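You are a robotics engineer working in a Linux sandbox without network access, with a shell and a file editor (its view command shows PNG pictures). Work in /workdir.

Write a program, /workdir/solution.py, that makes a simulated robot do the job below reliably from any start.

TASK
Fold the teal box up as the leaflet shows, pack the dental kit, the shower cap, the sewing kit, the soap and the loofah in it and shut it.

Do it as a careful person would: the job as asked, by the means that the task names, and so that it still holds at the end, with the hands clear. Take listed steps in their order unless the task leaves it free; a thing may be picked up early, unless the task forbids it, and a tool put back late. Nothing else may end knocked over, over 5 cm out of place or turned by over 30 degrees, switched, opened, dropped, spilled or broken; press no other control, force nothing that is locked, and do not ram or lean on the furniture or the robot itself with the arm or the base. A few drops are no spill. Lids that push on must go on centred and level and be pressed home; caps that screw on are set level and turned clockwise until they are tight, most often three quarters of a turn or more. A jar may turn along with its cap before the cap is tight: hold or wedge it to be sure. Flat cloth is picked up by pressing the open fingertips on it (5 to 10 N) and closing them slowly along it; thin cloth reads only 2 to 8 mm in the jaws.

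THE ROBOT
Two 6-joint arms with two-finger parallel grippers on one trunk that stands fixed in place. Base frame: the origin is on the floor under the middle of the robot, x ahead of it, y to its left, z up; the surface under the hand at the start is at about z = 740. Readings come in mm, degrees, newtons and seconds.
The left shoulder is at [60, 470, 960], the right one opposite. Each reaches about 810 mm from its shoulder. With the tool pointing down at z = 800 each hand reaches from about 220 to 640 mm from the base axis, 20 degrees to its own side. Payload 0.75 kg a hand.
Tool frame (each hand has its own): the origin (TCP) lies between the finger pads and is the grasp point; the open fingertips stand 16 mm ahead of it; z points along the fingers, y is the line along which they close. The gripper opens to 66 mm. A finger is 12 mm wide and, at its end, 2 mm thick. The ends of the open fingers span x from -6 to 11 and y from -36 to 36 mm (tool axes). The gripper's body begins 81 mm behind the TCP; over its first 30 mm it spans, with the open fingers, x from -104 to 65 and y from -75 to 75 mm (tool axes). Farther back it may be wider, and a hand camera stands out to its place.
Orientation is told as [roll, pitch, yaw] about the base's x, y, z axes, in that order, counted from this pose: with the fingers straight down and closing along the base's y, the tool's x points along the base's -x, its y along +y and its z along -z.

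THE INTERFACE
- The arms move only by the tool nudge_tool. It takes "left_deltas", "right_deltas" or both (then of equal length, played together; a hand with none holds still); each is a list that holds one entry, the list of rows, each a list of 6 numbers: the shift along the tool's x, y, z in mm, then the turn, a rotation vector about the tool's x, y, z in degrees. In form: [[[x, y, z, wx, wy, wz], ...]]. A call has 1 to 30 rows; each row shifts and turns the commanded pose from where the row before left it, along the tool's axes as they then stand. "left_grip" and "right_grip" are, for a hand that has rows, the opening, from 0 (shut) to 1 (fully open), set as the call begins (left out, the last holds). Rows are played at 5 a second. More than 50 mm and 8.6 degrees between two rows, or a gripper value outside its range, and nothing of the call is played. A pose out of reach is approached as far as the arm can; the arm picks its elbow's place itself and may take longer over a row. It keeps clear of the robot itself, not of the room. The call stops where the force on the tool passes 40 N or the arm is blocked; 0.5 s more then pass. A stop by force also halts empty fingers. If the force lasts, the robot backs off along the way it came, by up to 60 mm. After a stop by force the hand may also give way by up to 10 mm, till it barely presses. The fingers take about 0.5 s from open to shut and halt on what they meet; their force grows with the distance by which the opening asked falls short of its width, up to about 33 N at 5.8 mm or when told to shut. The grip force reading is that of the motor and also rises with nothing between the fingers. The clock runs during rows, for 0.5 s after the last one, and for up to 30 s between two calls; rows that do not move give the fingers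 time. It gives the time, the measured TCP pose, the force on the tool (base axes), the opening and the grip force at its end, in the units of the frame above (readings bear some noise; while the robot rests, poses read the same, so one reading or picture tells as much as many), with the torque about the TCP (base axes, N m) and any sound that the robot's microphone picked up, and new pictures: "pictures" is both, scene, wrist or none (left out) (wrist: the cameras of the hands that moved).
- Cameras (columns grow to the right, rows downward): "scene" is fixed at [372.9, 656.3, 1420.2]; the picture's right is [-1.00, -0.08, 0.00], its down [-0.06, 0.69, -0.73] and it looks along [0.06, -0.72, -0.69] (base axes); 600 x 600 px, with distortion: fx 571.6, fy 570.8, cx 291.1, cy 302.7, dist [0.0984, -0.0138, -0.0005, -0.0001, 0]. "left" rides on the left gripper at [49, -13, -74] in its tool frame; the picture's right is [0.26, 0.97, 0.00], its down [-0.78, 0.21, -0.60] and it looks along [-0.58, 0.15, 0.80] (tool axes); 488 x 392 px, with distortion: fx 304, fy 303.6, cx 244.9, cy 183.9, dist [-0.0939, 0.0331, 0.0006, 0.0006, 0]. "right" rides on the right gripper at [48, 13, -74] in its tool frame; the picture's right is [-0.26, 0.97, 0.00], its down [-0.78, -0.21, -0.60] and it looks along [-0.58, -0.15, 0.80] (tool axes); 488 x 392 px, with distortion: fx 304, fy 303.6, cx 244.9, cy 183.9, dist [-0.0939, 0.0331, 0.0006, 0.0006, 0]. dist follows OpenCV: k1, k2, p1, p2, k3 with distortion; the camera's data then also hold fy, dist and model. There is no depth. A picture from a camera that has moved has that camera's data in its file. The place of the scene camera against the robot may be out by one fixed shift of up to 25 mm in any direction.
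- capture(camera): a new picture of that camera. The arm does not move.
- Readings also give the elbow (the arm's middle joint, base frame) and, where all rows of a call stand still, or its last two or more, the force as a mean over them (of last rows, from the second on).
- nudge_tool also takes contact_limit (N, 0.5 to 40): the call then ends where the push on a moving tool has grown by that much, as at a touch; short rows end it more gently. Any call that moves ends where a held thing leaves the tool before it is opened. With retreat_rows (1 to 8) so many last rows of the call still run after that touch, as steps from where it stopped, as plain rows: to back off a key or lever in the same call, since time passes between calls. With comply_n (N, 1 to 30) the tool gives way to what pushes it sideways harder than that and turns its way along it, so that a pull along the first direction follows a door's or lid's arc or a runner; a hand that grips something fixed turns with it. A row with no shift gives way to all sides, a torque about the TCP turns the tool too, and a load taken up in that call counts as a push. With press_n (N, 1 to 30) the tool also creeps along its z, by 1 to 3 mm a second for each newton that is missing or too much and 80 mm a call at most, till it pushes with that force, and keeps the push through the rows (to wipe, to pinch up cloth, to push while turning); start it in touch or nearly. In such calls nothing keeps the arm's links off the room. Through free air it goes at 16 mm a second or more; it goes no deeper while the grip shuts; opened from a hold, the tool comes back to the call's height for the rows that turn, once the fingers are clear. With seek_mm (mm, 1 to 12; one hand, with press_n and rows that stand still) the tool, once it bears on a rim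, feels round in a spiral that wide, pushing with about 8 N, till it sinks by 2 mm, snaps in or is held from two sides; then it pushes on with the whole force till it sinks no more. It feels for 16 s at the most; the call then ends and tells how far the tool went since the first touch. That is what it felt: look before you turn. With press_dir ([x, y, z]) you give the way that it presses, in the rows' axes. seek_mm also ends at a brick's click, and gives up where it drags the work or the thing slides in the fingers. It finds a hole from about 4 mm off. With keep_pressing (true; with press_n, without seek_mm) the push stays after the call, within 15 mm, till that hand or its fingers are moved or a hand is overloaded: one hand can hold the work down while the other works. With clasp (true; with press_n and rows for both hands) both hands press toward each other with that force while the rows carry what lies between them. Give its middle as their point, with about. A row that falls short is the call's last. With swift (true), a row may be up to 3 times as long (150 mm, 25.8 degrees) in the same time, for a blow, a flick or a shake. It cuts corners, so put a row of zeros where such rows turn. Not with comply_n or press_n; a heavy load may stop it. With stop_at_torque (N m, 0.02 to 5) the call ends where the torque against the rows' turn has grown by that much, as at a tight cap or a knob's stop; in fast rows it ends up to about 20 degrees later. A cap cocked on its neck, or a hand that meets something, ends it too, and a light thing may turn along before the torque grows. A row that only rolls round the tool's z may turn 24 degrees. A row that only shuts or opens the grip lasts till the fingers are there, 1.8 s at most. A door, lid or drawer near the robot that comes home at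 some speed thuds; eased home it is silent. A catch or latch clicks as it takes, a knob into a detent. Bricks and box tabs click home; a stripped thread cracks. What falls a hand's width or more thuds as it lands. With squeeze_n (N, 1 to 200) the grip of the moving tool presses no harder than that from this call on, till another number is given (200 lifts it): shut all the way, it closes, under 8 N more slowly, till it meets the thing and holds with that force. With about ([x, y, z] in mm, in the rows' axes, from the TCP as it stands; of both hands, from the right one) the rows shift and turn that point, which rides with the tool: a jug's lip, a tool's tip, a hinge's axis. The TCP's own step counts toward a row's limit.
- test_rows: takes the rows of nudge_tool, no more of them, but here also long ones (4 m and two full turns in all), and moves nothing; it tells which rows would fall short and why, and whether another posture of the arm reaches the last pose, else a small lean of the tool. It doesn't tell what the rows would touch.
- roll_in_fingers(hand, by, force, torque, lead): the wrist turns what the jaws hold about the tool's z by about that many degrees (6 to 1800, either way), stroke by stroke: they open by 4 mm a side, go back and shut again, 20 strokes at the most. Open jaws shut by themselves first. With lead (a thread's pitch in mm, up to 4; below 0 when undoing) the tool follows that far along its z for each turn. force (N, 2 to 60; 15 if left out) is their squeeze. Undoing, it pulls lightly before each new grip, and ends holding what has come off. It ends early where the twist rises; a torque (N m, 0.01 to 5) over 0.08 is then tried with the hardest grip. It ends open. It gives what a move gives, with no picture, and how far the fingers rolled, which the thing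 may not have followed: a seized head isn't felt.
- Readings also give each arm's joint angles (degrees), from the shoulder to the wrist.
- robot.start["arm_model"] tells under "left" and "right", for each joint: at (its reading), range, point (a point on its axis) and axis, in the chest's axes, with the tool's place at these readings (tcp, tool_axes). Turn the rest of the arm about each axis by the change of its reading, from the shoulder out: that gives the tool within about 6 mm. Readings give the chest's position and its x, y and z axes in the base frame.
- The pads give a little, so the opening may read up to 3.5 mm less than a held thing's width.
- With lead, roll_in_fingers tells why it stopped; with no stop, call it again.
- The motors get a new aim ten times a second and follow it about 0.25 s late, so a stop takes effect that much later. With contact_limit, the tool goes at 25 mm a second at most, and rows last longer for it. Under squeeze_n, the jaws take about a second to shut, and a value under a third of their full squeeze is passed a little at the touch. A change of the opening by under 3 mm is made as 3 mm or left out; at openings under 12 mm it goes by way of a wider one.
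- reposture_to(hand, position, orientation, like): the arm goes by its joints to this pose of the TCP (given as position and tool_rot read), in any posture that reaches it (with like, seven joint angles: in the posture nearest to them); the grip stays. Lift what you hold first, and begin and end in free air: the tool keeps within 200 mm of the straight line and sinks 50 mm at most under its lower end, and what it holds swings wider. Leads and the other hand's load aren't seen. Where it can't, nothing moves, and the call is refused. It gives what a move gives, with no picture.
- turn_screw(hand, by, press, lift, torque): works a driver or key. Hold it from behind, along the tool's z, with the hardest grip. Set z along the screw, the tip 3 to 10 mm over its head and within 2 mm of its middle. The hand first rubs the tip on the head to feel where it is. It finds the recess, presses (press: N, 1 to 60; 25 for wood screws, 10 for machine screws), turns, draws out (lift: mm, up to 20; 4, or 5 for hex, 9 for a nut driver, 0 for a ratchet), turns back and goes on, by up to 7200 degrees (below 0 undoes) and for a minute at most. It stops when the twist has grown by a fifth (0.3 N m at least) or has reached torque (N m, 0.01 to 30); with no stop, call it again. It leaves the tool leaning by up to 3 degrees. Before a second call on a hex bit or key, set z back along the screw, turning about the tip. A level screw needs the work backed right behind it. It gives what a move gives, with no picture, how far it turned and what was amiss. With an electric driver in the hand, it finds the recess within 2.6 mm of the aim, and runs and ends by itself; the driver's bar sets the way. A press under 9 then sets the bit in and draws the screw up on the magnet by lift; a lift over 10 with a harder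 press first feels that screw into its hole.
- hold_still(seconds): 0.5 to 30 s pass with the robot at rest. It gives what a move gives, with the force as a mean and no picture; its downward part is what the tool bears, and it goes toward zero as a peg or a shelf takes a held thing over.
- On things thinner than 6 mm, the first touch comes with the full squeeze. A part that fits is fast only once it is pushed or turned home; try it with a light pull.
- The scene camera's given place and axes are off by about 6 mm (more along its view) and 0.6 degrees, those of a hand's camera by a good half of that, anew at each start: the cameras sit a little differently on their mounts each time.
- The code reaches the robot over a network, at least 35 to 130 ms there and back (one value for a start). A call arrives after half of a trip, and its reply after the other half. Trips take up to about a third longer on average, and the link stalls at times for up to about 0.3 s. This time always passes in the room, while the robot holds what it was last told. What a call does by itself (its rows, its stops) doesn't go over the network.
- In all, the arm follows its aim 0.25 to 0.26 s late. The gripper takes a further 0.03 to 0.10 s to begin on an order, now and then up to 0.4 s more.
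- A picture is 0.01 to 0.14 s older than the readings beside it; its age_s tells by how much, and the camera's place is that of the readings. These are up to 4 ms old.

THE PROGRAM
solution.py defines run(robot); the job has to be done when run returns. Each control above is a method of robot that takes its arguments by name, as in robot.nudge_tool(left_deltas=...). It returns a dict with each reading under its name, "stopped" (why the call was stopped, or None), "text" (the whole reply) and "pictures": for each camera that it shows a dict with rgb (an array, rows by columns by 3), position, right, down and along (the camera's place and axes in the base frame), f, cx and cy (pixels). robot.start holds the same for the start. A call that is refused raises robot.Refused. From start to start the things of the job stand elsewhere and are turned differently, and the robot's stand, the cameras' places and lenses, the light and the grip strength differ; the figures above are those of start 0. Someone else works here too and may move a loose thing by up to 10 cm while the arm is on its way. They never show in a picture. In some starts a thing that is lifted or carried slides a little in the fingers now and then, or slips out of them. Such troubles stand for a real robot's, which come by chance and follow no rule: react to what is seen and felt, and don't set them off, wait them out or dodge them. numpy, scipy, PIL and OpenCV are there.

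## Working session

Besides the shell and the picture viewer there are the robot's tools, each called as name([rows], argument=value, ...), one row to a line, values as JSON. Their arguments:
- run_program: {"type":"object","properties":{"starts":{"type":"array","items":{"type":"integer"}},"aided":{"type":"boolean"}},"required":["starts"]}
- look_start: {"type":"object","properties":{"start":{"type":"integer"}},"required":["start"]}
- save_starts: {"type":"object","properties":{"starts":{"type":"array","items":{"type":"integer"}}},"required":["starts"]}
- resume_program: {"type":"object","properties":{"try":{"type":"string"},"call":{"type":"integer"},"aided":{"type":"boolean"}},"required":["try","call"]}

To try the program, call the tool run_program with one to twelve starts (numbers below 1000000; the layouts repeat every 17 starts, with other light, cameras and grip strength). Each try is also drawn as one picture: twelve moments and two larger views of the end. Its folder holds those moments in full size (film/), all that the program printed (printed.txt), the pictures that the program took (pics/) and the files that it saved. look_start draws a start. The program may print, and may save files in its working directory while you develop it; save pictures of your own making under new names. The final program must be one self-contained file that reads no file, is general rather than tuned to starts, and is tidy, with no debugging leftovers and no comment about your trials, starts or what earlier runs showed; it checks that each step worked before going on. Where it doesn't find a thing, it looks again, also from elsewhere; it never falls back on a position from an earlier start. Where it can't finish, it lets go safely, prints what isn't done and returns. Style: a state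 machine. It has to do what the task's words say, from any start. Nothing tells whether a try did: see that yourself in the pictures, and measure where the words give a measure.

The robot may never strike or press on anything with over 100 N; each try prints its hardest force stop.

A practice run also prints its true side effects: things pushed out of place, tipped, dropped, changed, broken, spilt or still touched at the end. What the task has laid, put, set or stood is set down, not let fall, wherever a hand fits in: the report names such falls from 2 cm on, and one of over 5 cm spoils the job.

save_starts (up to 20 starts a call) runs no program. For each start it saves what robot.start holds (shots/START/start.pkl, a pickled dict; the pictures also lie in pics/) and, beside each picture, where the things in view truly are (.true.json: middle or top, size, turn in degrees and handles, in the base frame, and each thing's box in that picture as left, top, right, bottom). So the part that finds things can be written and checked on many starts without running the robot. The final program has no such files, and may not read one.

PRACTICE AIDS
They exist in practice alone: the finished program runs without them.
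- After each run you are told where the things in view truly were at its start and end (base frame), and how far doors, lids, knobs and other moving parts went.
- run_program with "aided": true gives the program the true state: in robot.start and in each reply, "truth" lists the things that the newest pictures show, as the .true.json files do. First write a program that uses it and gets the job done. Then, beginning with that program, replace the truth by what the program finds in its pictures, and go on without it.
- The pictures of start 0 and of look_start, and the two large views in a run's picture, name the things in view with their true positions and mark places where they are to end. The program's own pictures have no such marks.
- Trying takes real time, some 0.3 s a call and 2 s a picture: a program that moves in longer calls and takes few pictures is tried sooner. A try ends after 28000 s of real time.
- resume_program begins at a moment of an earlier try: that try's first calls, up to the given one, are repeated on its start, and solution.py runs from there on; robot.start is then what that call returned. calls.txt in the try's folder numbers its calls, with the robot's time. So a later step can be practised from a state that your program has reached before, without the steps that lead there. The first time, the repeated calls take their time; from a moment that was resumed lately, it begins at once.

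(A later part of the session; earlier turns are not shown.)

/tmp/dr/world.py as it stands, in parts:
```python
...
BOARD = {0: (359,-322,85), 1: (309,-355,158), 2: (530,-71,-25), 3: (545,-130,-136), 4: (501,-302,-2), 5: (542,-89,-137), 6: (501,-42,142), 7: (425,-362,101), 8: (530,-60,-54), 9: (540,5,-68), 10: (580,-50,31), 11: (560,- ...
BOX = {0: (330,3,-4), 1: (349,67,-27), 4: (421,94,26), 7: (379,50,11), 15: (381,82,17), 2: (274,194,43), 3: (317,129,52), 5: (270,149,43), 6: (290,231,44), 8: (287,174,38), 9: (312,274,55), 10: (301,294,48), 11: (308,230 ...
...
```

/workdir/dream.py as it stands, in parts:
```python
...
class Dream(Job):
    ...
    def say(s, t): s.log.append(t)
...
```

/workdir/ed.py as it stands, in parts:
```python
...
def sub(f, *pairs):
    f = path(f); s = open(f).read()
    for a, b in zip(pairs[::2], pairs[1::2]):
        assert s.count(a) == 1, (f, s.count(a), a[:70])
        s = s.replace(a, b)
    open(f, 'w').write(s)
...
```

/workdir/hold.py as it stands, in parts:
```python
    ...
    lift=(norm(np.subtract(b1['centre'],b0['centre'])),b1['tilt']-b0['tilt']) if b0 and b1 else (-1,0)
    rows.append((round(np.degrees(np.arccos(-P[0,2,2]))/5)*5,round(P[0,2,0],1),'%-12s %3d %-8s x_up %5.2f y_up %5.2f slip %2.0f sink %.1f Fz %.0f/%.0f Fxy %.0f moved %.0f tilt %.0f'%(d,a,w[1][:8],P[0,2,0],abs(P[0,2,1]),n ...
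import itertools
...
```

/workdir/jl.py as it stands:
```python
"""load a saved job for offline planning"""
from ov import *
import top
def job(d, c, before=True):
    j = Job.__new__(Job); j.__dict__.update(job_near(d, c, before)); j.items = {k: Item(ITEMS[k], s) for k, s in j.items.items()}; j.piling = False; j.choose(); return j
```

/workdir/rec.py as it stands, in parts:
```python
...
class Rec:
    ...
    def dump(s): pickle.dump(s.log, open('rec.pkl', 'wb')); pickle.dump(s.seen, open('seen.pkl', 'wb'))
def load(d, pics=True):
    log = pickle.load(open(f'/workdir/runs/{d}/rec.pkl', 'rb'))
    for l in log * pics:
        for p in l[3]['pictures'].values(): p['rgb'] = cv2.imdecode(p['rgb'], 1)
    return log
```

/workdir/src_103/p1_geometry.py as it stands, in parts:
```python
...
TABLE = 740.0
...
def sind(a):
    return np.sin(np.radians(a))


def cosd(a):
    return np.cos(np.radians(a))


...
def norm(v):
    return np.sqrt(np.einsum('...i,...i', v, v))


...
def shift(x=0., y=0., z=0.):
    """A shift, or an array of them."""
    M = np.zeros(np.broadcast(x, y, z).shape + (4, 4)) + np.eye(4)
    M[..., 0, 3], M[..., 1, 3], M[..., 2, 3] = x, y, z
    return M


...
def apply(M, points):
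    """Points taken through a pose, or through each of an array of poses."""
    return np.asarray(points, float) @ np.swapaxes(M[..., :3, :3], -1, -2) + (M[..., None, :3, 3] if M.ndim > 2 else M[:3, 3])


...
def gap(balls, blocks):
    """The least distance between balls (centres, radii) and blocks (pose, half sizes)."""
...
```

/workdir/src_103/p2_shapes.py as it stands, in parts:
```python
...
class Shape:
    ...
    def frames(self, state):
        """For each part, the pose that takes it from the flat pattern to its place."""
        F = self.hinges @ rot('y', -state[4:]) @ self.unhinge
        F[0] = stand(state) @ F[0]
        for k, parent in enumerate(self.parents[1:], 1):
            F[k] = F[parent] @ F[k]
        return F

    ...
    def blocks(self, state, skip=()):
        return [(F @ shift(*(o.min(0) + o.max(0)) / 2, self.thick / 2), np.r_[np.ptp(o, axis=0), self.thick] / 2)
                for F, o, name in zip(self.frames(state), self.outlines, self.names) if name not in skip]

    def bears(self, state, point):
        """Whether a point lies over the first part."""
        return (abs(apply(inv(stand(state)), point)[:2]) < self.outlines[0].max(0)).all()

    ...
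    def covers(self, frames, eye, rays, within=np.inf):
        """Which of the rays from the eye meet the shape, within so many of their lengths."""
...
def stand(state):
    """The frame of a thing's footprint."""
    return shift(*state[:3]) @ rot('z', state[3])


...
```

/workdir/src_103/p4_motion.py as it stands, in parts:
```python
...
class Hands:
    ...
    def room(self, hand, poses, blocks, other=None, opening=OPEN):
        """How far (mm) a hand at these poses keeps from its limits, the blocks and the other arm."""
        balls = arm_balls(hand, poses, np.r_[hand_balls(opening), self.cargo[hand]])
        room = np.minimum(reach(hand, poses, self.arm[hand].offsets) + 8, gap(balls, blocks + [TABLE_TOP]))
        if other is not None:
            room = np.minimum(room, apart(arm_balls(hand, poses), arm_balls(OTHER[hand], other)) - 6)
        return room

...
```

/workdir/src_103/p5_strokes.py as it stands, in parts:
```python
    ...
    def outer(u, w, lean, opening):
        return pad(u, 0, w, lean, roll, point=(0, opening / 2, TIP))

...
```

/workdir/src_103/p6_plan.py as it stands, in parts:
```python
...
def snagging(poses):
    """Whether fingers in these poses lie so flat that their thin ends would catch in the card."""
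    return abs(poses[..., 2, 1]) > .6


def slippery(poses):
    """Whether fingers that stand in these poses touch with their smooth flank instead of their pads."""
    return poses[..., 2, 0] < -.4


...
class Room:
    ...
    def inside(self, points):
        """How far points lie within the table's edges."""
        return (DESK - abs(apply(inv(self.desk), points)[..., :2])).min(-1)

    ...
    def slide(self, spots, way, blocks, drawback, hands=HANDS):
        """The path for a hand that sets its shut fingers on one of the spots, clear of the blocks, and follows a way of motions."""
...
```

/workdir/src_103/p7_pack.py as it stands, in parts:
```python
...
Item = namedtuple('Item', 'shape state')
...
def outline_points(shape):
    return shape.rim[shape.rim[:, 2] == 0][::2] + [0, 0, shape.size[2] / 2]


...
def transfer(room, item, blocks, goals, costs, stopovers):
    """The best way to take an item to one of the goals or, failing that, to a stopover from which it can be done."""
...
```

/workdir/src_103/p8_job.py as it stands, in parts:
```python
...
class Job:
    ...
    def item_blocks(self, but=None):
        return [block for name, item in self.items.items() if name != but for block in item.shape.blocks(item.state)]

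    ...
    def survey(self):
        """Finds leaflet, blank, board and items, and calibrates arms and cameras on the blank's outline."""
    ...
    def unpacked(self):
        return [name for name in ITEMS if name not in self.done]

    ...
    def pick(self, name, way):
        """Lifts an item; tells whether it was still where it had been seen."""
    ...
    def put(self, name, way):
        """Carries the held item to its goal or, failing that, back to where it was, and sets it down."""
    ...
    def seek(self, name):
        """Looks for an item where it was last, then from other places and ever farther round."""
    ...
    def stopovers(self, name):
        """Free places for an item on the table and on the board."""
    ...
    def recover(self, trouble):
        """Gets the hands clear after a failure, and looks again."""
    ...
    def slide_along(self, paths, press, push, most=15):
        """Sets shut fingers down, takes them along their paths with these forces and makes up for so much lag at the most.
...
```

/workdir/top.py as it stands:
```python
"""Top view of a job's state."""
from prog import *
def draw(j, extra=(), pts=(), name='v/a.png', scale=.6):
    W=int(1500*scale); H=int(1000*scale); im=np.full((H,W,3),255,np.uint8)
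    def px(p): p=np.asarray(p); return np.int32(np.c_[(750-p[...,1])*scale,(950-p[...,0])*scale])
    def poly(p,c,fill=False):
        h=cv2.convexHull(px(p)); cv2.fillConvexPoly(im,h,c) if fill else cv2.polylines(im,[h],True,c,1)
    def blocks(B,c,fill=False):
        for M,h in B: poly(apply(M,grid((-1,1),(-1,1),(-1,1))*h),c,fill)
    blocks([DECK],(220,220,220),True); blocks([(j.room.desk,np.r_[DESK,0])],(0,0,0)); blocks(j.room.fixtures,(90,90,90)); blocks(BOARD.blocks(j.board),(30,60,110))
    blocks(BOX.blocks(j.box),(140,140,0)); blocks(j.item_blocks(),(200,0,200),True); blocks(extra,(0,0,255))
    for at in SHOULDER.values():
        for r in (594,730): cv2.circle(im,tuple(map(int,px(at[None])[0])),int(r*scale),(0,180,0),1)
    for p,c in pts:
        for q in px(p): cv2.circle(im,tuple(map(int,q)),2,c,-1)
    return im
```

```bash
cd /workdir; cat dream.py; cat moves.py; cat pur.py | head -20
```

```text
"""The state machine on a kinematic robot with ideal perception and ideal folds."""
import os, sys, time, pickle, traceback
import prog
from prog import *
from fake import Fake
from world import BOX as BX, BOARD as BD, LEAF, desk
np.set_printoptions(precision=0, suppress=True, linewidth=200)
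Room.missteps = 0
SCATTER = float(os.environ.get('SCATTER', 1))
LAY = pickle.load(open('layouts.pkl', 'rb'))
Arm.setpoint = lambda s, M, load: fk(s.name, ik(s.name, M) - s.offsets)
Hands.capture = lambda s, *c: (setattr(s.robot, 'pics', s.robot.pics + len(c)), [])[1]
Sight.fit = lambda s, shape, views, state, *a: (state, 0, 999)
Sight.follow = lambda s, shape, views, state, *a: (state.copy(), 0, 999)
Sight.agreement = lambda s, shape, views, states: np.zeros(len(states))
class Robot(Fake):
    pics = 0
    def nudge_tool(s, **k):
        r = super().nudge_tool(**k)
        for h in HANDS:
            if k.get(h + '_grip') == 0:
                s.w[h] = 2.5
                if k.get('squeeze_n') == ITEM_SQUEEZE:
                    it = min(s.job.items.values(), key=lambda i: norm(i.state[:3] - s.job.hands.arm[h].aim[:3, 3]))
                    s.w[h] = it.shape.size[int(abs(stand(it.state)[:3, 1] @ s.cmd[h][:3, 1]) > .7)] - 2
            s.low = min(getattr(s, 'low', 99), reach(h, s.cmd[h], 0))
            if reach(h, s.cmd[h], 0) < 8: s.job.say('LOW%.0f' % reach(h, s.cmd[h], 0))
        s.clicks = 1
        return dict(s.reply(), text='click')
class Dream(Job):
    def survey(s):
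        rng = np.random.default_rng(s.n); s.offs = {h: rng.uniform(-1, 1, 6) * [1.4, .3, .4, 2.7, 3.3, 3.5] * (s.n > 16) for h in HANDS}
        for h in HANDS: s.hands.arm[h].offsets = s.offs[h]; s.hands.arm[h].aim = s.hands.arm[h].pose()
        n = s.n % 17; s.box = BOX.state(x=BX[n][0], y=BX[n][1], yaw=BX[n][2]); s.board = BOARD.state(x=BD[n][0], y=BD[n][1], yaw=BD[n][2])
        for name, shape in ITEMS.items():
            t = LAY[n][1].get(name)
            if t: s.items[name] = Item(shape, shape.state(x=t['centre'][0], y=t['centre'][1], z=748, yaw=t['yaw']))
            else: s.done.add(name); s.say('NO ' + name)
        s.room = Room(desk(n), np.array([*LEAF[n][:2], TABLE, LEAF[n][2]]), s.offs); s.refresh_room(); s.board_home = s.board.copy()
        return s.choose
    def choose(s):
        if set(sum(STAGES, [])) <= s.done and not getattr(s, 'kept', 0):
            s.kept = 1; st = s.state; s.state = s.step = s.plan = None; pickle.dump(s, open('/workdir/dreams/%d.pkl' % s.n, 'wb')); s.state = st
        return super().choose()
    def say(s, t): s.log.append(t)
    def push_board(s, goal, tol): s.say('board%s' % (goal[:2] - s.board[:2])); r = super().push_board(goal, tol); s.say('left%.0f' % r); return r
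    def slide_along(s, paths, press, push, *a):
        super().slide_along(paths, press, push, *a)
        for hand, path in paths.items(): s.say('%s:%s%.0f' % ('drag' if press > 5 else 'push' if len(paths) < 2 else 'CLASP', hand[0], np.degrees(np.arccos(-path[0][2, 2] * .99999))))
        if len(paths) == 2:
            M = path[-1] @ inv(path[0]); new = s.board.copy(); new[:3] = apply(M, s.board[:3]); new[3] += atand(M[1, 0], M[0, 0]); new[[0, 1, 3]] += s.rng.normal(0, [4, 4, 2]) * SCATTER; s.items = s.imagine(s.box, new).items; s.board = new
        elif press == 3:
            p, q = apply(path[[0, -1]], [MID])[:, 0]; new = s.board.copy(); v = unit(q - p); cof = np.r_[s.rng.normal(0, 22, 2), 0] * SCATTER
            for _ in range(int(norm(q - p))):
                p = p + v
                if (abs(apply(inv(stand(new)), p))[:2] < BOARD.size[:2] / 2 + 5).all():
                    r = (p - apply(stand(new), cof))[:2]; w = (r[0] * v[1] - r[1] * v[0]) / (r @ r + 7500); e = (new[:3] - p)[:2]
                    new[:2] += v[:2] + w * np.array([-e[1], e[0]]); new[3] += np.degrees(w)
            new[:2] += v[:2] * s.rng.uniform(-5, 12) * SCATTER
            s.items = s.imagine(s.box, new).items; s.board = new
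        if press == 3: s.say('@%s' % (s.board - s.board_home)[[0, 1, 3]])
    def move_box(s):
        r = super().move_box(); s.say('->%s' % s.box[[0, 1, 3, 4]]); return r
    def set_out(s):
        r = super().set_out(); s.say('=>%s' % s.box[[0, 1, 3]]); return r
    def fold(s):
        s.say('%s:%s%.0f' % (''.join(w[0] for w in s.step.name.split('_')), s.plan.hand[0].upper(), s.plan.margin)); return super().fold()
    def put(s, n, way):
        super().put(n, way); s.say(n[:2] + ':' + way.hand[0] + '%.0f' % np.degrees(np.arccos(-way.grip[2, 2] * .99999)) + ('' if in_box(s.items[n], s.box, 4) else '~'))
    def pinch_along(s, hand, *a): s.say(hand[0] + '>'); super().pinch_along(hand, *a)
    def stand_off(s): r = super().stand_off(); s.say('OFF%s' % (r and s.box[[0, 1, 3]])); return r
    def look_at_box(s, *a, **k):
        s.place_box(s.box + np.r_[s.rng.normal(0, [2, 2, 0, .6]), 0 * s.box[4:]] * SCATTER); super().look_at_box(*a, **k)
    def recover(s, t): s.say('TROUBLE(%s)' % t); return super().recover(t)
if __name__ == '__main__':
    import io, contextlib
    for arg in sys.argv[1:]:
        n = int(arg.split('start')[-1].split(':')[0].split('m')[0])
        r = Robot(n % 17); t = time.time(); j = Dream(r); r.job = j; j.n = n; j.log = []
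        if ':' in arg:
            d = pickle.load(open('/workdir/runs/%s/job%s.pkl' % tuple(arg.split(':')), 'rb')); hands = d.pop('hands'); j.__dict__.update(d); j.kept = 1; j.tries = Counter(); j.state = j.choose
            j.items = {k: Item(ITEMS[k], s) for k, s in j.items.items()}
            for h in HANDS: j.hands.arm[h].offsets = hands.arm[h].offsets; j.hands.arm[h].aim = j.hands.arm[h].pose()
        elif os.environ.get('PACK') or 'm' in arg:
            j = pickle.load(open('/workdir/dreams/%d.pkl' % n, 'rb')); r = j.hands.robot; j.state = j.choose; j.log = []
            for k, v in Dream(Robot(0)).__dict__.items(): j.__dict__.setdefault(k, v)
            j.items = {k: Item(ITEMS[k], s.state) for k, s in j.items.items()}
        if 'm' in arg:
            rng = np.random.default_rng([n, int(arg.split('m')[1])])
            while True:
                name = list(j.items)[rng.integers(len(j.items))]; shape, st = j.items[name]; a = rng.uniform(0, 360)
                new = st + np.r_[rng.uniform(30, 100) * np.array([cosd(a), sind(a)]), 0, rng.uniform(-20, 20), 0]
                if BOARD.bears(j.board, new[:3]) and gap((apply(stand(new), outline_points(shape)), 0), j.item_blocks(name)) > 3: break
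            j.items[name] = Item(shape, new); j.say('MOVED %s %s' % (name[:2], (new - st)[:2]))
        n = arg; j.rng = np.random.default_rng(list(arg.encode()))
        try:
            with contextlib.redirect_stdout(io.StringIO()): j.run()
        except Exception: traceback.print_exc()
        print(n, ' '.join(j.log).replace('. ', ' ').replace('.]', ']').replace('  ', ' '), '| DONE' if 'shut' in j.done else '| FAIL', 'sim %.0f calls %d pics %d cpu %.0f low %.0f' % (r.t, r.calls // 2, r.pics, time.time() - t, r.low), flush=True)
import sys,glob,pickle,numpy as np
for d in sorted(sum((glob.glob('/workdir/runs/%s*'%a) for a in sys.argv[1:]),[])):
    try: L=pickle.load(open(d+'/rec.pkl','rb'))
    except Exception: continue
    last={}; out=[]
    for c,name,args,r,_ in L:
        for t in r.get('truth') or []:
            n=t['name']
            if 'centre' in t and n in('dental kit','shower cap','sewing kit','soap','loofah','sundries board','teal box'):
                p=np.array(t['centre'],float)
                if n in last and np.linalg.norm(p-last[n][0])>20 and 'left_position' in R:
                    near=min(np.linalg.norm(np.array(RR[h+'_position'])-q) for RR in RS[last[n][2]-1:]+[r] if 'left_position' in RR for h in('left','right') for q in(p,last[n][0]))
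                    if near>(220 if n in('teal box',) else 170): out.append('%s@%d-%d %s dyaw %.0f near %.0f'%(n,last[n][1],c,np.round(p-last[n][0]),t['yaw']-last[n][3],near))
                last[n]=(p,c,max(1,len(RS)) if c else 1,t['yaw'])
        if c==0: RS=[]
        if 'left_position' in r: R=r; RS.append(r)
    print(d[14:],out)
from ov import *
def parts(sight,views,state):
    out=[]
    for view in views:
        pose, verdict = sight.pose(view), view.painted(BOX.paint)[1][2::6, 2::6]
        y, x = np.nonzero(verdict)
        rays = np.c_[6 * x + 2, 6 * y + 2, np.ones(len(x))] @ (pose[:3, :3] @ inv(view.K)).T
        c=BOX.covers(BOX.frames(state), pose[:3, 3], rays); v=verdict[y,x]
        out.append(((v[c]>0).sum(),(v[c]<0).sum(),(v[~c]>0).sum()))
    return np.array(out)
for d in sorted(sum((glob.glob('runs/%s*'%a) for a in sys.argv[1:]),[])):
    d=d[5:]; L=rec.load(d,False); S=pickle.load(open(f'runs/{d}/seen.pkl','rb')); R=[]
    for c,n,old,riv,kind in S:
        if kind=='look':
            J=job_near(d,c)
            if J['calls']-c>8: continue
            V=sum((views_at(L,k) for k in range(c-n+1,c+1)),[]); p=parts(J['sight'],V,J['box']); t=p.sum(0)
            pts=J['sight'].fit(BOX,V,J['box'],BOX.modes(x=1,y=1),(3,))[2]
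            R.append((round(t[0]/(t[0]+t[1]+1),2),c,int(t[0]),pts))
    print(d,'pur',[tuple(map(float,r)) for r in sorted(R)[:3]],'min pos',min(r[2] for r in R),'min pts',sorted((r[3],r[1]) for r in R)[:3],flush=True)
```

```bash
cd /workdir && timeout 500 python3 moves.py 079 08 09 10 2>&1 | grep -v '\[\]' | cut -c1-330; ls dreams | wc -l; ls dreams | tr '\n' ' '
```

```text
082_start40 ['soap@732-733 [ 37. -40.   2.] dyaw 3 near 179', 'soap@766-767 [ 14.   1. -15.] dyaw 7 near 174']
082_start43 ['dental kit@114-115 [ 38. -18.   0.] dyaw -9 near 186']
083_start43 ['dental kit@112-113 [22.  4.  0.] dyaw -2 near 196']
085_start53 ['dental kit@536-537 [-16.  52.   0.] dyaw 7 near 182']
085_start63 ['dental kit@98-99 [ -1. -31.   0.] dyaw 4 near 208', 'shower cap@98-99 [ -2. -24.   0.] dyaw 4 near 176']
089_start70 ['dental kit@252-253 [-61. -22.   0.] dyaw 18 near 271', 'shower cap@252-253 [-40. -44.   0.] dyaw 18 near 298', 'sewing kit@252-253 [-32. -14.   0.] dyaw 18 near 366', 'soap@252-253 [-13. -50.   0.] dyaw 18 near 369', 'loofah@252-253 [ -5. -20.   0.] dyaw 18 near 427', 'sundries board@144-330 [-33. -30.   0.] dyaw 1
090_start80 ['soap@560-561 [-21.  22.   0.] dyaw 22 near 184']
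092_start110 ['dental kit@533-534 [17. 44.  0.] dyaw 2 near 180']
094_start124 ['soap@565-566 [-22.  38.   0.] dyaw -1 near 178']
37
0.pkl 1.pkl 10.pkl 11.pkl 12.pkl 13.pkl 14.pkl 15.pkl 16.pkl 17.pkl 18.pkl 19.pkl 2.pkl 20.pkl 21.pkl 22.pkl 23.pkl 24.pkl 25.pkl 26.pkl 27.pkl 28.pkl 29.pkl 3.pkl 30.pkl 31.pkl 32.pkl 33.pkl 4.pkl 42.pkl 43.pkl 46.pkl 5.pkl 6.pkl 7.pkl 8.pkl 9.pkl 
```

```bash
cd /workdir && sed -n '80,120p' devjob.py; cat dev_solution.py; cat rec.py; cat flow.sh; cat ed.py; cat build.sh; python3 -c "
from world import BOX,BOARD
for n in range(17): print(n, BOX[n], BOARD[n])"
```

```text
            except Failed as trouble:
                s.troubles += 1; s.state = s.recover(trouble)
            if s.troubles > CFG.get('troubles', 99) or max(v for k, v in [*s.tries.items(), ('fold', 0)] if 'fold' in k) > CFG.get('folds', 99): break
        print('== end', s.r.calls, 't%.0f' % s.hands.readings['time'], 'real%.0f' % (time.time() - t0), sorted(s.done))
def run(robot):
    r = rec.Rec(robot); out = sys.stdout; sys.stdout = open('out.txt', 'w', buffering=1)
    try: Dev(r).run()
    except Exception: traceback.print_exc(file=sys.stdout)
    finally: r.dump(); sys.stdout = out
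import os, sys
os.environ['OMP_NUM_THREADS'] = os.environ['OPENBLAS_NUM_THREADS'] = '1'
sys.path.insert(0, '/workdir')
from devjob import run
"""Development wrapper: records replies, logs truth, saves and resumes the job."""
import sys, pickle, time, cv2, numpy as np, traceback
np.set_printoptions(precision=1, suppress=True, linewidth=220)
class Rec:
    def __init__(s, robot):
        s.robot, s.start, s.Refused, s.log, s.truth, s.calls, s.t0 = robot, robot.start, robot.Refused, [], {}, 0, time.time()
        s.seen = []; s.keep('start', {}, robot.start)
    def keep(s, name, args, r):
        s.now = {t['name'].replace('teal box ', ''): t for t in r.get('truth') or []}; s.truth.update(s.now)
        pics = {c: dict(p, rgb=cv2.imencode('.png', p['rgb'])[1]) for c, p in (r.get('pictures') or {}).items()}
        s.log.append((s.calls, name, args, dict(r, pictures=pics), time.time() - s.t0))
    def __getattr__(s, name):
        def call(**args):
            r = getattr(s.robot, name)(**args); s.calls += 1; s.keep(name, args, r); return r
        return call
    def dump(s): pickle.dump(s.log, open('rec.pkl', 'wb')); pickle.dump(s.seen, open('seen.pkl', 'wb'))
def load(d, pics=True):
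    log = pickle.load(open(f'/workdir/runs/{d}/rec.pkl', 'rb'))
    for l in log * pics:
        for p in l[3]['pictures'].values(): p['rgb'] = cv2.imdecode(p['rgb'], 1)
    return log
#!/bin/bash
# flow.sh NNN : one paragraph for each start of a run
for d in /workdir/runs/$1*; do echo "## $(basename $d)"; grep -v -E '^      [0-9]|^   see|^      STOP' $d/out.txt | sed -E 's/^== ([0-9]+) t[0-9]+ real[0-9]+ (fold )?/\1:/; s/ (left|right) margin /(\1 /; s/\((l|r)[a-z]+ ([0-9]+)/(\1\2)/; s/ \(the readings are.*//; s/; the commanded pose.*//; s/the force on the tool passed its limit at/F/; s/right_/r/g; s/left_/l/g; s/front_ear/fe/g; s/back_ear/be/g; s/move_box/mv/; s/^Not done.*/GAVE UP/' | sed -E 's/^(== end [^[]*).*/\1/' | cut -c1-160 | tr '\n' ' '; echo; done
import glob
def path(f): return glob.glob('/workdir/src/%s_*.py' % f)[0] if len(f) == 2 else '/workdir/' + f
def sub(f, *pairs):
    f = path(f); s = open(f).read()
    for a, b in zip(pairs[::2], pairs[1::2]):
        assert s.count(a) == 1, (f, s.count(a), a[:70])
        s = s.replace(a, b)
    open(f, 'w').write(s)
def block(f, start, end, new):
    f = path(f); s = open(f).read(); assert s.count(start) == 1, (f, s.count(start), start)
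    i = s.index(start); j = s.index(end, i + 1) if end else len(s)
    open(f, 'w').write(s[:i] + new + s[j:])
#!/bin/bash
cd /workdir; python3 - <<'PY'
import glob
open('prog.py','w').write('\n\n'.join(open(f).read() for f in sorted(glob.glob('src/p*.py'))))
PY
python3 -c "import prog"
0 (330, 3, -4) (359, -322, 85)
1 (349, 67, -27) (309, -355, 158)
2 (274, 194, 43) (530, -71, -25)
3 (317, 129, 52) (545, -130, -136)
4 (421, 94, 26) (501, -302, -2)
5 (270, 149, 43) (542, -89, -137)
6 (290, 231, 44) (501, -42, 142)
7 (379, 50, 11) (425, -362, 101)
8 (287, 174, 38) (530, -60, -54)
9 (312, 274, 55) (540, 5, -68)
10 (301, 294, 48) (580, -50, 31)
11 (308, 230, 29) (560, -110, -139)
12 (296, 210, 80) (580, 55, 133)
13 (307, 138, 56) (595, -5, -32)
14 (302, 229, 54) (545, -10, -19)
15 (381, 82, 17) (475, -355, -118)
16 (304, 206, 80) (551, -56, -68)
```

```bash
cd /workdir && cat > exp2.py <<'E'
from devjob import *
class Exp(Dev):
    def to_table(s, name, at):
        s.seek(name)
        item = s.items[name]; blocks = s.item_blocks(name); spots = s.stopovers(name)
        spots = spots[np.argsort(norm(spots[:, :2, 3] - at))[:60]]
        way = transfer(s.room, item, blocks, spots, norm(spots[:, :2, 3] - at) / 10, spots)._replace(direct=False)
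        s.pick(name, way) or s.pick(name, way); s.put(name, way); s.seek(name)
    def drag(s, name, heading, distance, press, push, tilt):
        shape, state = s.items[name]
        spots = apply(stand(state), [(0, 0, shape.size[2])])
        d = s.room.slide(spots, shift(*np.outer([cosd(heading), sind(heading), 0], np.linspace(0, distance, 9))), s.blocks(name),
                         lambda P: 99 * (slippery(P) | snagging(P)) + abs(np.degrees(np.arccos(-P[:, 2, 2] * .99999)) - tilt))
        if not d: return print('DRAG none', name, heading)
        a = s.r.truth[name]
        try: s.slide_along(d, press, push)
        except Failed as f: print('DRAG failed', f); s.recover(f)
        s.items[name] = Item(shape, state + [distance * cosd(heading), distance * sind(heading), 0, 0, 0]); s.seek(name); b = s.r.truth[name]
        print('DRAG', name, 'z', state[2], 'heading', heading, 'press', press, 'tilt %.0f' % np.degrees(np.arccos(-[*d.values()][0][0][2, 2] * .99999)), 'wanted', distance * cosd(heading - np.array([0, 90])), 'got', np.subtract(b['centre'], a['centre']), b['yaw'] - a['yaw'], b['tilt'])
    def run(s):
        s.survey()
        s.to_table('dental kit', (300, -200)); 
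        for k, (press, push, tilt) in enumerate([(5, 1.5, 0), (5, 1.5, 42), (8, 2.5, 30), (3, 1, 30)]):
            s.drag('dental kit', (-90, 90)[k % 2], 50, press, push, tilt)
        s.drag('soap', 0, 20, 5, 1.5, 15)
        s.to_table('soap', (300, -400))
        for k, (press, push, tilt) in enumerate([(5, 1.5, 0), (5, 1.5, 42), (8, 2.5, 30), (3, 1, 30)]):
            s.drag('soap', (-90, 90)[k % 2], 50, press, push, tilt)
def run(robot):
    r = rec.Rec(robot); out = sys.stdout; sys.stdout = open('out.txt', 'w', buffering=1)
    try: Exp(r).run()
    except Exception: traceback.print_exc(file=sys.stdout)
    finally: r.dump(); sys.stdout = out
E
cat > t1.py <<'E'
from jl import *
ims = [top.draw(job(d, 30), scale=.45) for d in ('097_start119', '097_start123', '097_start126', '097_start134', '094_start132', '094_start130')]
cv2.imwrite('v/a.png', np.vstack([np.hstack(ims[i:i + 2]) for i in (0, 2, 4)]))
E
python3 t1.py
```

```text
(no output)
```

View /workdir/v/a.png

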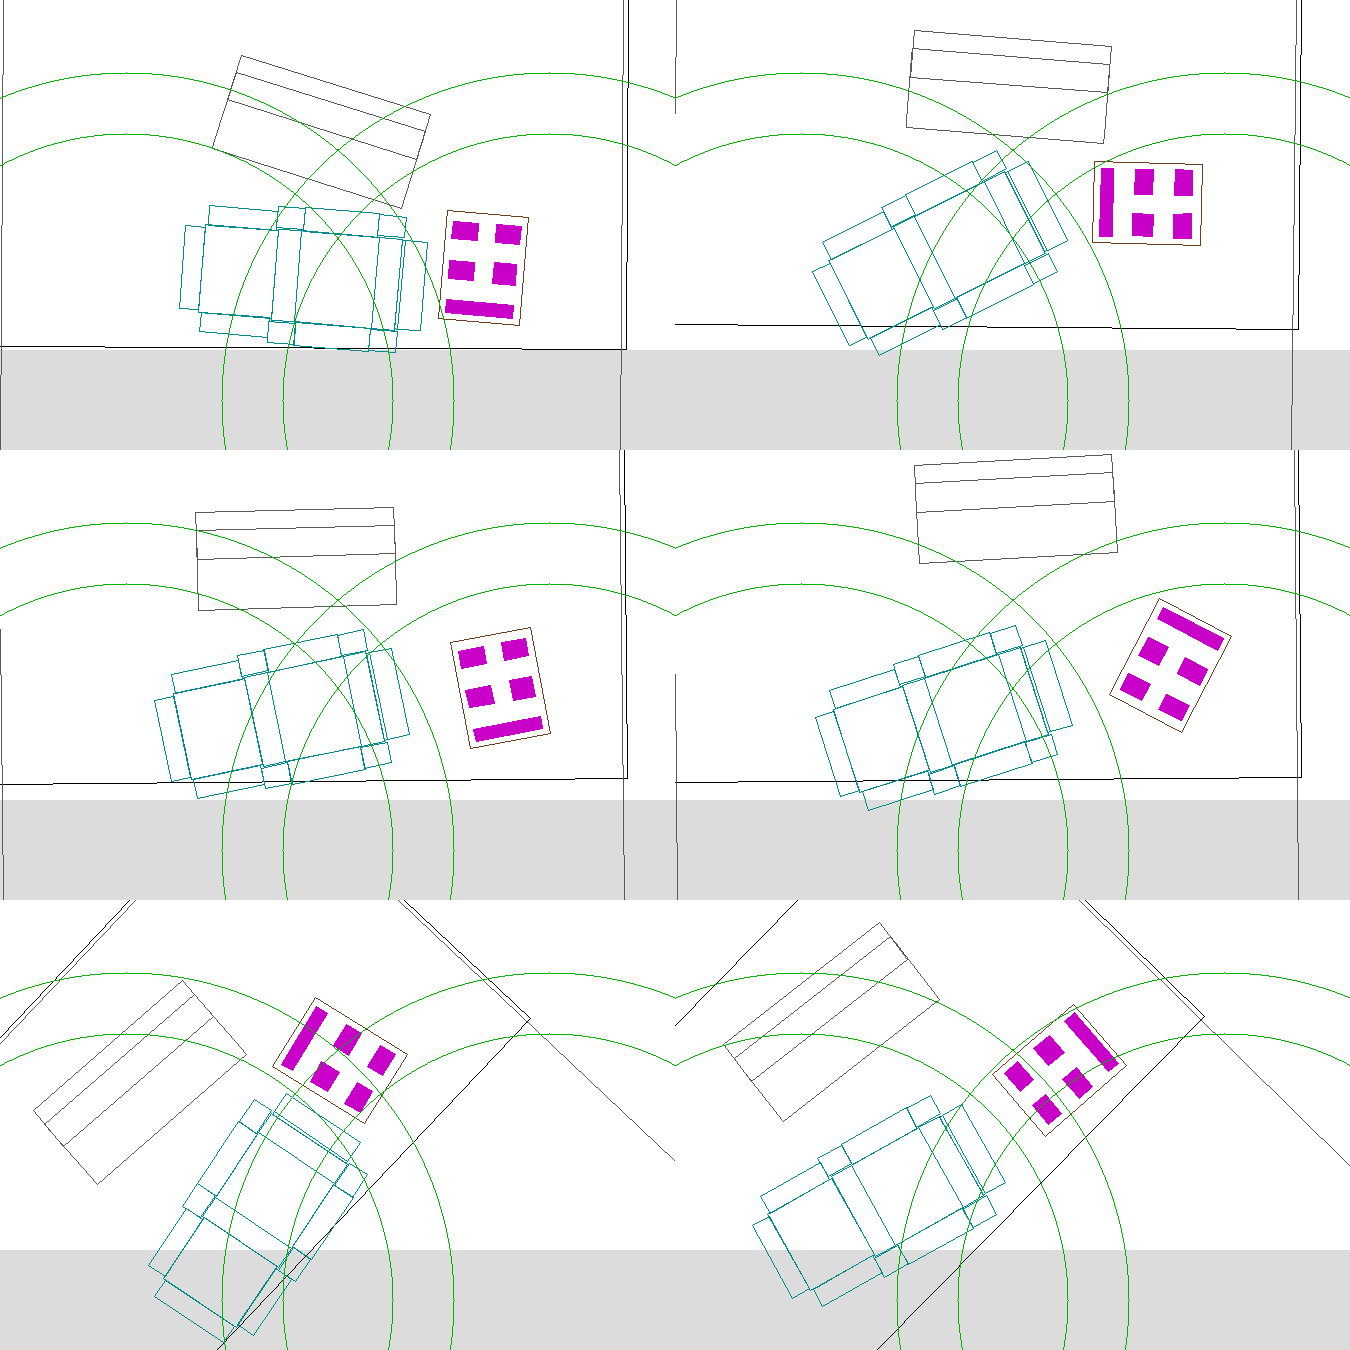

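```bash
cd /workdir && sed -i "s/s.to_table('dental kit', (300, -200))/s.to_table('dental kit', (320, -230))/; s/s.to_table('soap', (300, -400))/s.to_table('soap', (340, -400))/" exp2.py && sed 's/from devjob import run/from exp2 import run/' dev_solution.py > solution.py && cat solution.py
```

```text
import os, sys
os.environ['OMP_NUM_THREADS'] = os.environ['OPENBLAS_NUM_THREADS'] = '1'
sys.path.insert(0, '/workdir')
from exp2 import run
```

run_program(starts=[4], aided=true)

```text
start 4: the program ran to its end; ended at 274 s after 192 calls; force stops 0; side effects: none; picture: runs/106_start4/film.png
truly, at the start (base frame, mm): teal box middle [421.0, 94.0, 741.0], turned 26.0 degrees; dental kit middle [503.0, -210.0, 758.0], turned -2.0 degrees; teal box inside top [420.0, 96.0, 743.0], turned 26.0 degrees; shower cap middle [453.0, -291.0, 758.0], turned -2.0 degrees; sewing kit middle [549.0, -293.0, 756.0], turned -2.0 degrees; soap middle [451.0, -379.0, 757.0], turned -2.0 degrees; loofah middle [547.0, -381.0, 759.0], turned -2.0 degrees; sundries board middle [501.0, -302.0, 744.0], turned -2.0 degrees; teal box left side middle [307.0, 37.0, 741.0], turned to 0.0 degrees (shut 90.0, open 0.0); teal box left front ear middle [357.0, -63.0, 741.0], turned to -0.0 degrees (shut 90.0, open 0.0); teal box front wall middle [471.0, -6.0, 741.0], turned to -0.0 degrees (shut 90.0, open 0.0); teal box wall top middle [484.0, -32.0, 741.0], turned to -0.0 degrees (shut 90.0, open 0.0); teal box left back ear middle [257.0, 138.0, 741.0], turned to 0.0 degrees (shut 90.0, open 0.0); teal box inner wall middle [496.0, -58.0, 741.0], turned to -0.0 degrees (shut 90.0, open 0.0); teal box back wall middle [371.0, 195.0, 741.0], turned to -0.0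 degrees (shut 90.0, open 0.0); teal box right side middle [535.0, 151.0, 741.0], turned to 0.0 degrees (shut 90.0, open 0.0)
truly, at the end (base frame, mm): teal box middle [421.0, 94.0, 741.0], turned 26.0 degrees; dental kit middle [335.0, -332.0, 750.0], turned 61.0 degrees; teal box inside top [420.0, 96.0, 743.0], turned 26.0 degrees; shower cap middle [453.0, -291.0, 758.0], turned -2.0 degrees; sewing kit middle [549.0, -294.0, 756.0], turned -2.0 degrees; soap middle [438.0, -407.0, 757.0], turned 148.0 degrees; loofah middle [547.0, -382.0, 759.0], turned -2.0 degrees; teal box right lid wing middle [426.0, 345.0, 741.0], turned to 0.0 degrees (shut 90.0, open 0.0); teal box lid flap middle [277.0, 382.0, 741.0], turned to 0.0 degrees (shut 90.0, open 0.0); sundries board middle [501.0, -302.0, 744.0], turned -2.0 degrees; teal box lid middle [323.0, 290.0, 741.0], turned to -0.0 degrees (shut 90.0, open 0.0); teal box right back ear middle [485.0, 251.0, 741.0], turned to 0.0 degrees (shut 90.0, open 0.0); teal box back wall middle [371.0, 195.0, 741.0], turned to -0.0 degrees (shut 90.0, open 0.0); teal box left lid wing middle [217.0, 241.0, 741.0], turned to 0.0 degrees (shut 90.0, open 0.0); teal box right side middle [535.0, 151.0, 741.0], turned to 0.0 degrees (shut 90.0, open 0.0); teal box left front ear middle [357.0, -63.0, 741.0], turned to -0.0 degrees (shut 90.0, open 0.0)
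truly, parts that move: teal box left side turns from 90 (shut) to 0 (open) degrees: 0 at the start, 0 to 0 on the way, 0 at the end; teal box left front ear turns from 90 (shut) to 0 (open) degrees: -0 at the start, -0 to -0 on the way, -0 at the end; teal box front wall turns from 90 (shut) to 0 (open) degrees: -0 at the start, -0 to -0 on the way, -0 at the end; teal box wall top turns from 90 (shut) to 0 (open) degrees: -0 at the start, -0 to -0 on the way, -0 at the end; teal box left back ear turns from 90 (shut) to 0 (open) degrees: 0 at the start, 0 to 0 on the way, 0 at the end; teal box inner wall turns from 90 (shut) to 0 (open) degrees: -0 at the start, -0 to -0 on the way, -0 at the end; teal box back wall turns from 90 (shut) to 0 (open) degrees: -0 at the start, -0 to -0 on the way, -0 at the end; teal box right side turns from 90 (shut) to 0 (open) degrees: 0 at the start, 0 to 0 on the way, 0 at the end
```

```bash
cd /workdir && cp good103.py solution.py; grep -E 'DRAG|Trace|Error|Trouble' runs/106_start4/out.txt
```

```text
DRAG dental kit z 740.0 heading -90 press 5 tilt 0 wanted [  0. -50.] got [ 18. -95.   0.] 2.0 0
DRAG dental kit z 740.0 heading 90 press 5 tilt 42 wanted [ 0. 50.] got [0. 0. 0.] 0.0 0
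DRAG dental kit z 740.0 heading -90 press 8 tilt 30 wanted [  0. -50.] got [  3. -50.   0.] 0.0 0
DRAG dental kit z 740.0 heading 90 press 3 tilt 30 wanted [ 0. 50.] got [ 1. 41.  0.] 0.0 0
DRAG soap z 748.0 heading 0 press 5 tilt 15 wanted [20.  0.] got [14.  0.  0.] 0.0 0
DRAG soap z 748.0 heading -90 press 5 tilt 0 wanted [  0. -50.] got [  2. -26.   0.] -1.0 0
DRAG soap z 748.0 heading 90 press 5 tilt 42 wanted [ 0. 50.] got [0. 0. 0.] 0.0 0
DRAG soap z 748.0 heading -90 press 8 tilt 30 wanted [  0. -50.] got [ 0. -2.  0.] 0.0 0
DRAG soap z 748.0 heading 90 press 3 tilt 30 wanted [ 0. 50.] got [2. 6. 0.] 1.0 0
```

```bash
cd /workdir && python3 - <<'E'
import rec, numpy as np
L = rec.load('106_start4', False)
for c, name, args, r, _ in L:
    if 40 <= c <= 112 and name == 'nudge_tool':
        t = {t['name']: t for t in r.get('truth') or []}.get('dental kit')
        print(c, np.round(r['right_position']), np.round(r['right_tool_rot']), np.round(r['right_wrist_force']), t and (t['centre'], t['yaw']))
E
```

```text
40 [ 312. -223.  834.] [ 1. -1. 56.] [ 1. -1. -4.] ([313.0, -228.0, 750.0], 59.0)
41 [ 266. -236.  974.] [ -2.  40. 131.] [ 3.  6. -1.] ([313.0, -228.0, 750.0], 59.0)
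45 [ 309. -226.  830.] [ 1.  0. -4.] [1. 0. 3.] ([313.0, -228.0, 750.0], 59.0)
46 [ 310. -225.  804.] [ 1.  0. -4.] [1. 1. 3.] ([326.0, -296.0, 750.0], 60.0)
47 [ 310. -223.  778.] [ 1. -0. -4.] [1. 1. 4.] ([331.0, -323.0, 750.0], 61.0)
48 [ 310. -224.  775.] [ 1.  0. -4.] [-0.  0.  3.] ([331.0, -323.0, 750.0], 61.0)
49 [ 310. -234.  775.] [ 0.  0. -4.] [ 4.  4. -5.] ([331.0, -323.0, 750.0], 61.0)
50 [ 310. -278.  776.] [ 0.  1. -4.] [ 6.  3. -4.] ([331.0, -323.0, 750.0], 61.0)
51 [ 310. -278.  776.] [ 0.  0. -4.] [ 5.  5. -3.] ([331.0, -323.0, 750.0], 61.0)
52 [ 306. -281.  772.] [-0.  1. -4.] [1. 2. 1.] ([331.0, -323.0, 750.0], 61.0)
53 [ 306. -282.  772.] [-0.  1. -4.] [-1.  0.  1.] ([331.0, -323.0, 750.0], 61.0)
54 [ 310. -279.  841.] [ 1.  1. -4.] [ 0. -1. -5.] ([331.0, -323.0, 750.0], 61.0)
55 [ 190. -238.  951.] [ 1.  8. -4.] [ 0.  1. -4.] ([331.0, -323.0, 750.0], 61.0)
60 [ 335. -309.  828.] [-2. 41. 41.] [-7. -4.  1.] ([331.0, -323.0, 750.0], 61.0)
61 [ 333. -310.  802.] [-2. 41. 40.] [-1.  1.  2.] ([331.0, -323.0, 750.0], 61.0)
62 [ 337. -310.  775.] [-2. 41. 40.] [-5. -3.  4.] ([331.0, -323.0, 750.0], 61.0)
63 [ 338. -310.  773.] [-2. 41. 40.] [-4. -4.  3.] ([331.0, -323.0, 750.0], 61.0)
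64 [ 335. -300.  773.] [-1. 40. 41.] [-6. -4.  2.] ([331.0, -323.0, 750.0], 61.0)
65 [ 335. -259.  775.] [-1. 40. 41.] [-6. -5.  2.] ([331.0, -323.0, 750.0], 61.0)
66 [ 335. -259.  775.] [-1. 40. 41.] [-7. -4.  2.] ([331.0, -323.0, 750.0], 61.0)
67 [ 333. -259.  773.] [-1. 40. 41.] [ 6.  4. -4.] ([331.0, -323.0, 750.0], 61.0)
68 [ 333. -259.  773.] [-1. 40. 41.] [ 6.  4. -5.] ([331.0, -323.0, 750.0], 61.0)
69 [ 334. -257.  839.] [-1. 41. 42.] [ 0.  0. -4.] ([331.0, -323.0, 750.0], 61.0)
70 [ 350. -307.  979.] [23. 36. 34.] [ 1.  0. -4.] ([331.0, -323.0, 750.0], 61.0)
74 [ 338. -321.  831.] [-1. 30. -4.] [-0.  0.  2.] ([331.0, -323.0, 750.0], 61.0)
75 [ 337. -320.  806.] [-0. 30. -4.] [2. 0. 4.] ([331.0, -323.0, 750.0], 61.0)
76 [ 339. -318.  777.] [-1. 30. -4.] [-1.  1.  3.] ([331.0, -323.0, 750.0], 61.0)
77 [ 339. -318.  774.] [-0. 30. -4.] [2. 0. 5.] ([331.0, -323.0, 750.0], 61.0)
78 [ 342. -328.  774.] [-1. 29. -4.] [6. 2. 0.] ([334.0, -332.0, 750.0], 61.0)
79 [ 342. -372.  774.] [-1. 29. -4.] [ 6.  3. -1.] ([334.0, -372.0, 750.0], 61.0)
80 [ 342. -372.  774.] [-1. 29. -4.] [ 7.  3. -1.] ([334.0, -372.0, 750.0], 61.0)
81 [ 342. -372.  773.] [-1. 29. -4.] [-8. -2. 15.] ([334.0, -372.0, 750.0], 61.0)
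82 [ 342. -372.  774.] [-1. 29. -4.] [-5. -1.  8.] ([334.0, -372.0, 750.0], 61.0)
83 [ 341. -373.  837.] [-1. 30. -4.] [ 0. -0. -3.] ([334.0, -373.0, 750.0], 61.0)
84 [ 373. -358.  977.] [ -1.  42. -49.] [-1.  0. -4.] ([334.0, -373.0, 750.0], 61.0)
88 [ 340. -370.  830.] [-1. 30. -4.] [2. 0. 2.] ([334.0, -373.0, 750.0], 61.0)
89 [ 340. -369.  807.] [-1. 30. -4.] [ 2. -1.  3.] ([334.0, -373.0, 750.0], 61.0)
90 [ 344. -367.  774.] [-0. 29. -4.] [-5. -2.  3.] ([334.0, -373.0, 750.0], 61.0)
91 [ 344. -367.  774.] [-0. 29. -4.] [-7. -2.  4.] ([334.0, -372.0, 750.0], 61.0)
92 [ 343. -360.  774.] [-0. 30. -4.] [-6. -1.  2.] ([335.0, -372.0, 750.0], 61.0)
93 [ 344. -320.  774.] [-1. 30. -4.] [-6. -3.  6.] ([335.0, -333.0, 750.0], 61.0)
94 [ 343. -317.  774.] [-0. 30. -4.] [-6. -2.  3.] ([335.0, -332.0, 750.0], 61.0)
95 [ 343. -317.  774.] [-0. 30. -4.] [-6. -3.  7.] ([335.0, -332.0, 750.0], 61.0)
96 [ 343. -317.  774.] [-0. 30. -4.] [-8. -4.  6.] ([335.0, -332.0, 750.0], 61.0)
97 [ 340. -316.  839.] [-1. 30. -4.] [ 0.  0. -5.] ([335.0, -332.0, 750.0], 61.0)
98 [ 375. -308.  979.] [ -2.  42. -49.] [ 0.  1. -4.] ([335.0, -332.0, 750.0], 61.0)
102 [ 454. -377.  840.] [ 0. 14. -4.] [-4. -1.  2.] ([335.0, -332.0, 750.0], 61.0)
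103 [ 453. -377.  813.] [ 0. 15. -4.] [ 0. -0.  3.] ([335.0, -332.0, 750.0], 61.0)
104 [ 456. -375.  784.] [ 0. 15. -4.] [2. 0. 2.] ([335.0, -332.0, 750.0], 61.0)
105 [ 455. -376.  782.] [ 0. 15. -4.] [1. 0. 6.] ([335.0, -332.0, 750.0], 61.0)
106 [ 455. -376.  782.] [ 0. 15. -4.] [-9. -2.  5.] ([335.0, -332.0, 750.0], 61.0)
107 [ 474. -376.  782.] [ 0. 14. -3.] [-11.  -1.   5.] ([335.0, -332.0, 750.0], 61.0)
108 [ 476. -376.  782.] [ 0. 14. -4.] [-10.  -1.   4.] ([335.0, -332.0, 750.0], 61.0)
109 [ 476. -376.  782.] [-0. 14. -3.] [-7. -2.  7.] ([335.0, -332.0, 750.0], 61.0)
110 [ 476. -376.  782.] [-0. 15. -3.] [ 0. -1.  4.] ([335.0, -332.0, 750.0], 61.0)
111 [ 472. -376.  845.] [-0. 15. -3.] [-1. -0. -5.] ([335.0, -332.0, 750.0], 61.0)
112 [ 419. -337.  979.] [ 0. 25. -3.] [ 1. -0. -4.] ([335.0, -332.0, 750.0], 61.0)
```

```bash
cd /workdir && python3 - <<'E'
from ed import *
sub('dream.py', "        n = arg; j.rng =", """        if os.environ.get('DROP'):
            j.drop = np.random.default_rng(list(arg.encode()))
        n = arg; j.rng =""",
"        if 'm' in arg:\n            rng", "        if 'm' in arg and not os.environ.get('DROP'):\n            rng",
"""    def put(s, n, way):
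        super().put(n, way); s.say(""", """    def stray(s, n, old, way):
        rng = s.drop; shape, st = s.items[n]; s.drop = None
        for _ in range(3000):
            a = rng.uniform(0, 360); base = st if not way.direct else old + rng.uniform() * (st - old)
            new = np.r_[base[:2] + rng.uniform(20, 100) * np.array([cosd(a), sind(a)]), TABLE, base[3] + rng.uniform(-30, 30), 0]; P = apply(stand(new), outline_points(shape))
            if gap((P, 0), s.blocks(n)) > 2 and s.room.inside(new[:3]) > 20 and new[0] > 180 and not BOARD.bears(s.board, new[:3]) and not BOX.covers(BOX.frames(s.box), new[:3] + [0, 0, -3], np.array([[0, 0, 500.]])).any() and gap((P * [1, 1, 0] + [0, 0, 742], 0), s.blocks(n)) > 1:
                s.items[n] = Item(shape, new); s.say('STRAY %s %s' % (n[:2], new[[0, 1, 3]])); break
    def dislodge(s):
        s.say('DISLODGE'); s.state = None; pickle.dump(s, open('/tmp/dis_%s.pkl' % s.tag, 'wb')); return super().dislodge()
    def put(s, n, way):
        old = s.items[n].state; s.put2(n, way)
        if getattr(s, 'drop', None) and (not way.direct or s.drop.uniform() < 1 / len(s.unpacked())): s.stray(n, old, way)
    def put2(s, n, way):
        super().put(n, way); s.say(""",
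"        n = arg; j.rng =", "        n = j.tag = arg; j.rng =",
"def stand_off(s): r = super().stand_off();", "def stand_off(s, *a): r = super().stand_off(*a);")
E
export OMP_NUM_THREADS=1 OPENBLAS_NUM_THREADS=1; ls -la dreams | head -5; time DROP=1 python3 dream.py 13m1 7m1
```

```text
total 82000
drwxr-xr-x  2 agent agent    4096 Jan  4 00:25 .
drwxr-xr-x 21 agent agent    4096 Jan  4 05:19 ..
-rw-r--r--  1 agent agent 2266472 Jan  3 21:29 0.pkl
-rw-r--r--  1 agent agent 2266539 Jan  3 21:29 1.pkl
13m1 l> l> =>[340  8 -22] de:l48~ STRAY de [352 377 110] de:l12 se:r24 board[ 13 119] push:r15 @[ 1 -66 -3] CLASP:l30 CLASP:r0 @[ 0 -6 -1] left6 lo:r24 sh:l24 so:r12 s:L15 | DONE sim 839 calls 463 pics 203 cpu 30 low 13
7m1 r> =>[444 -91 35] de:r12 sh:r0 STRAY sh [ 345 -245  36] sh:r0 se:r0 so:r0 lo:r0 r> ->[410 37 -19  0] s:L15 | DONE sim 748 calls 414 pics 179 cpu 66 low 17
real	1m36.470s
user	1m35.692s
sys	0m0.440s
```

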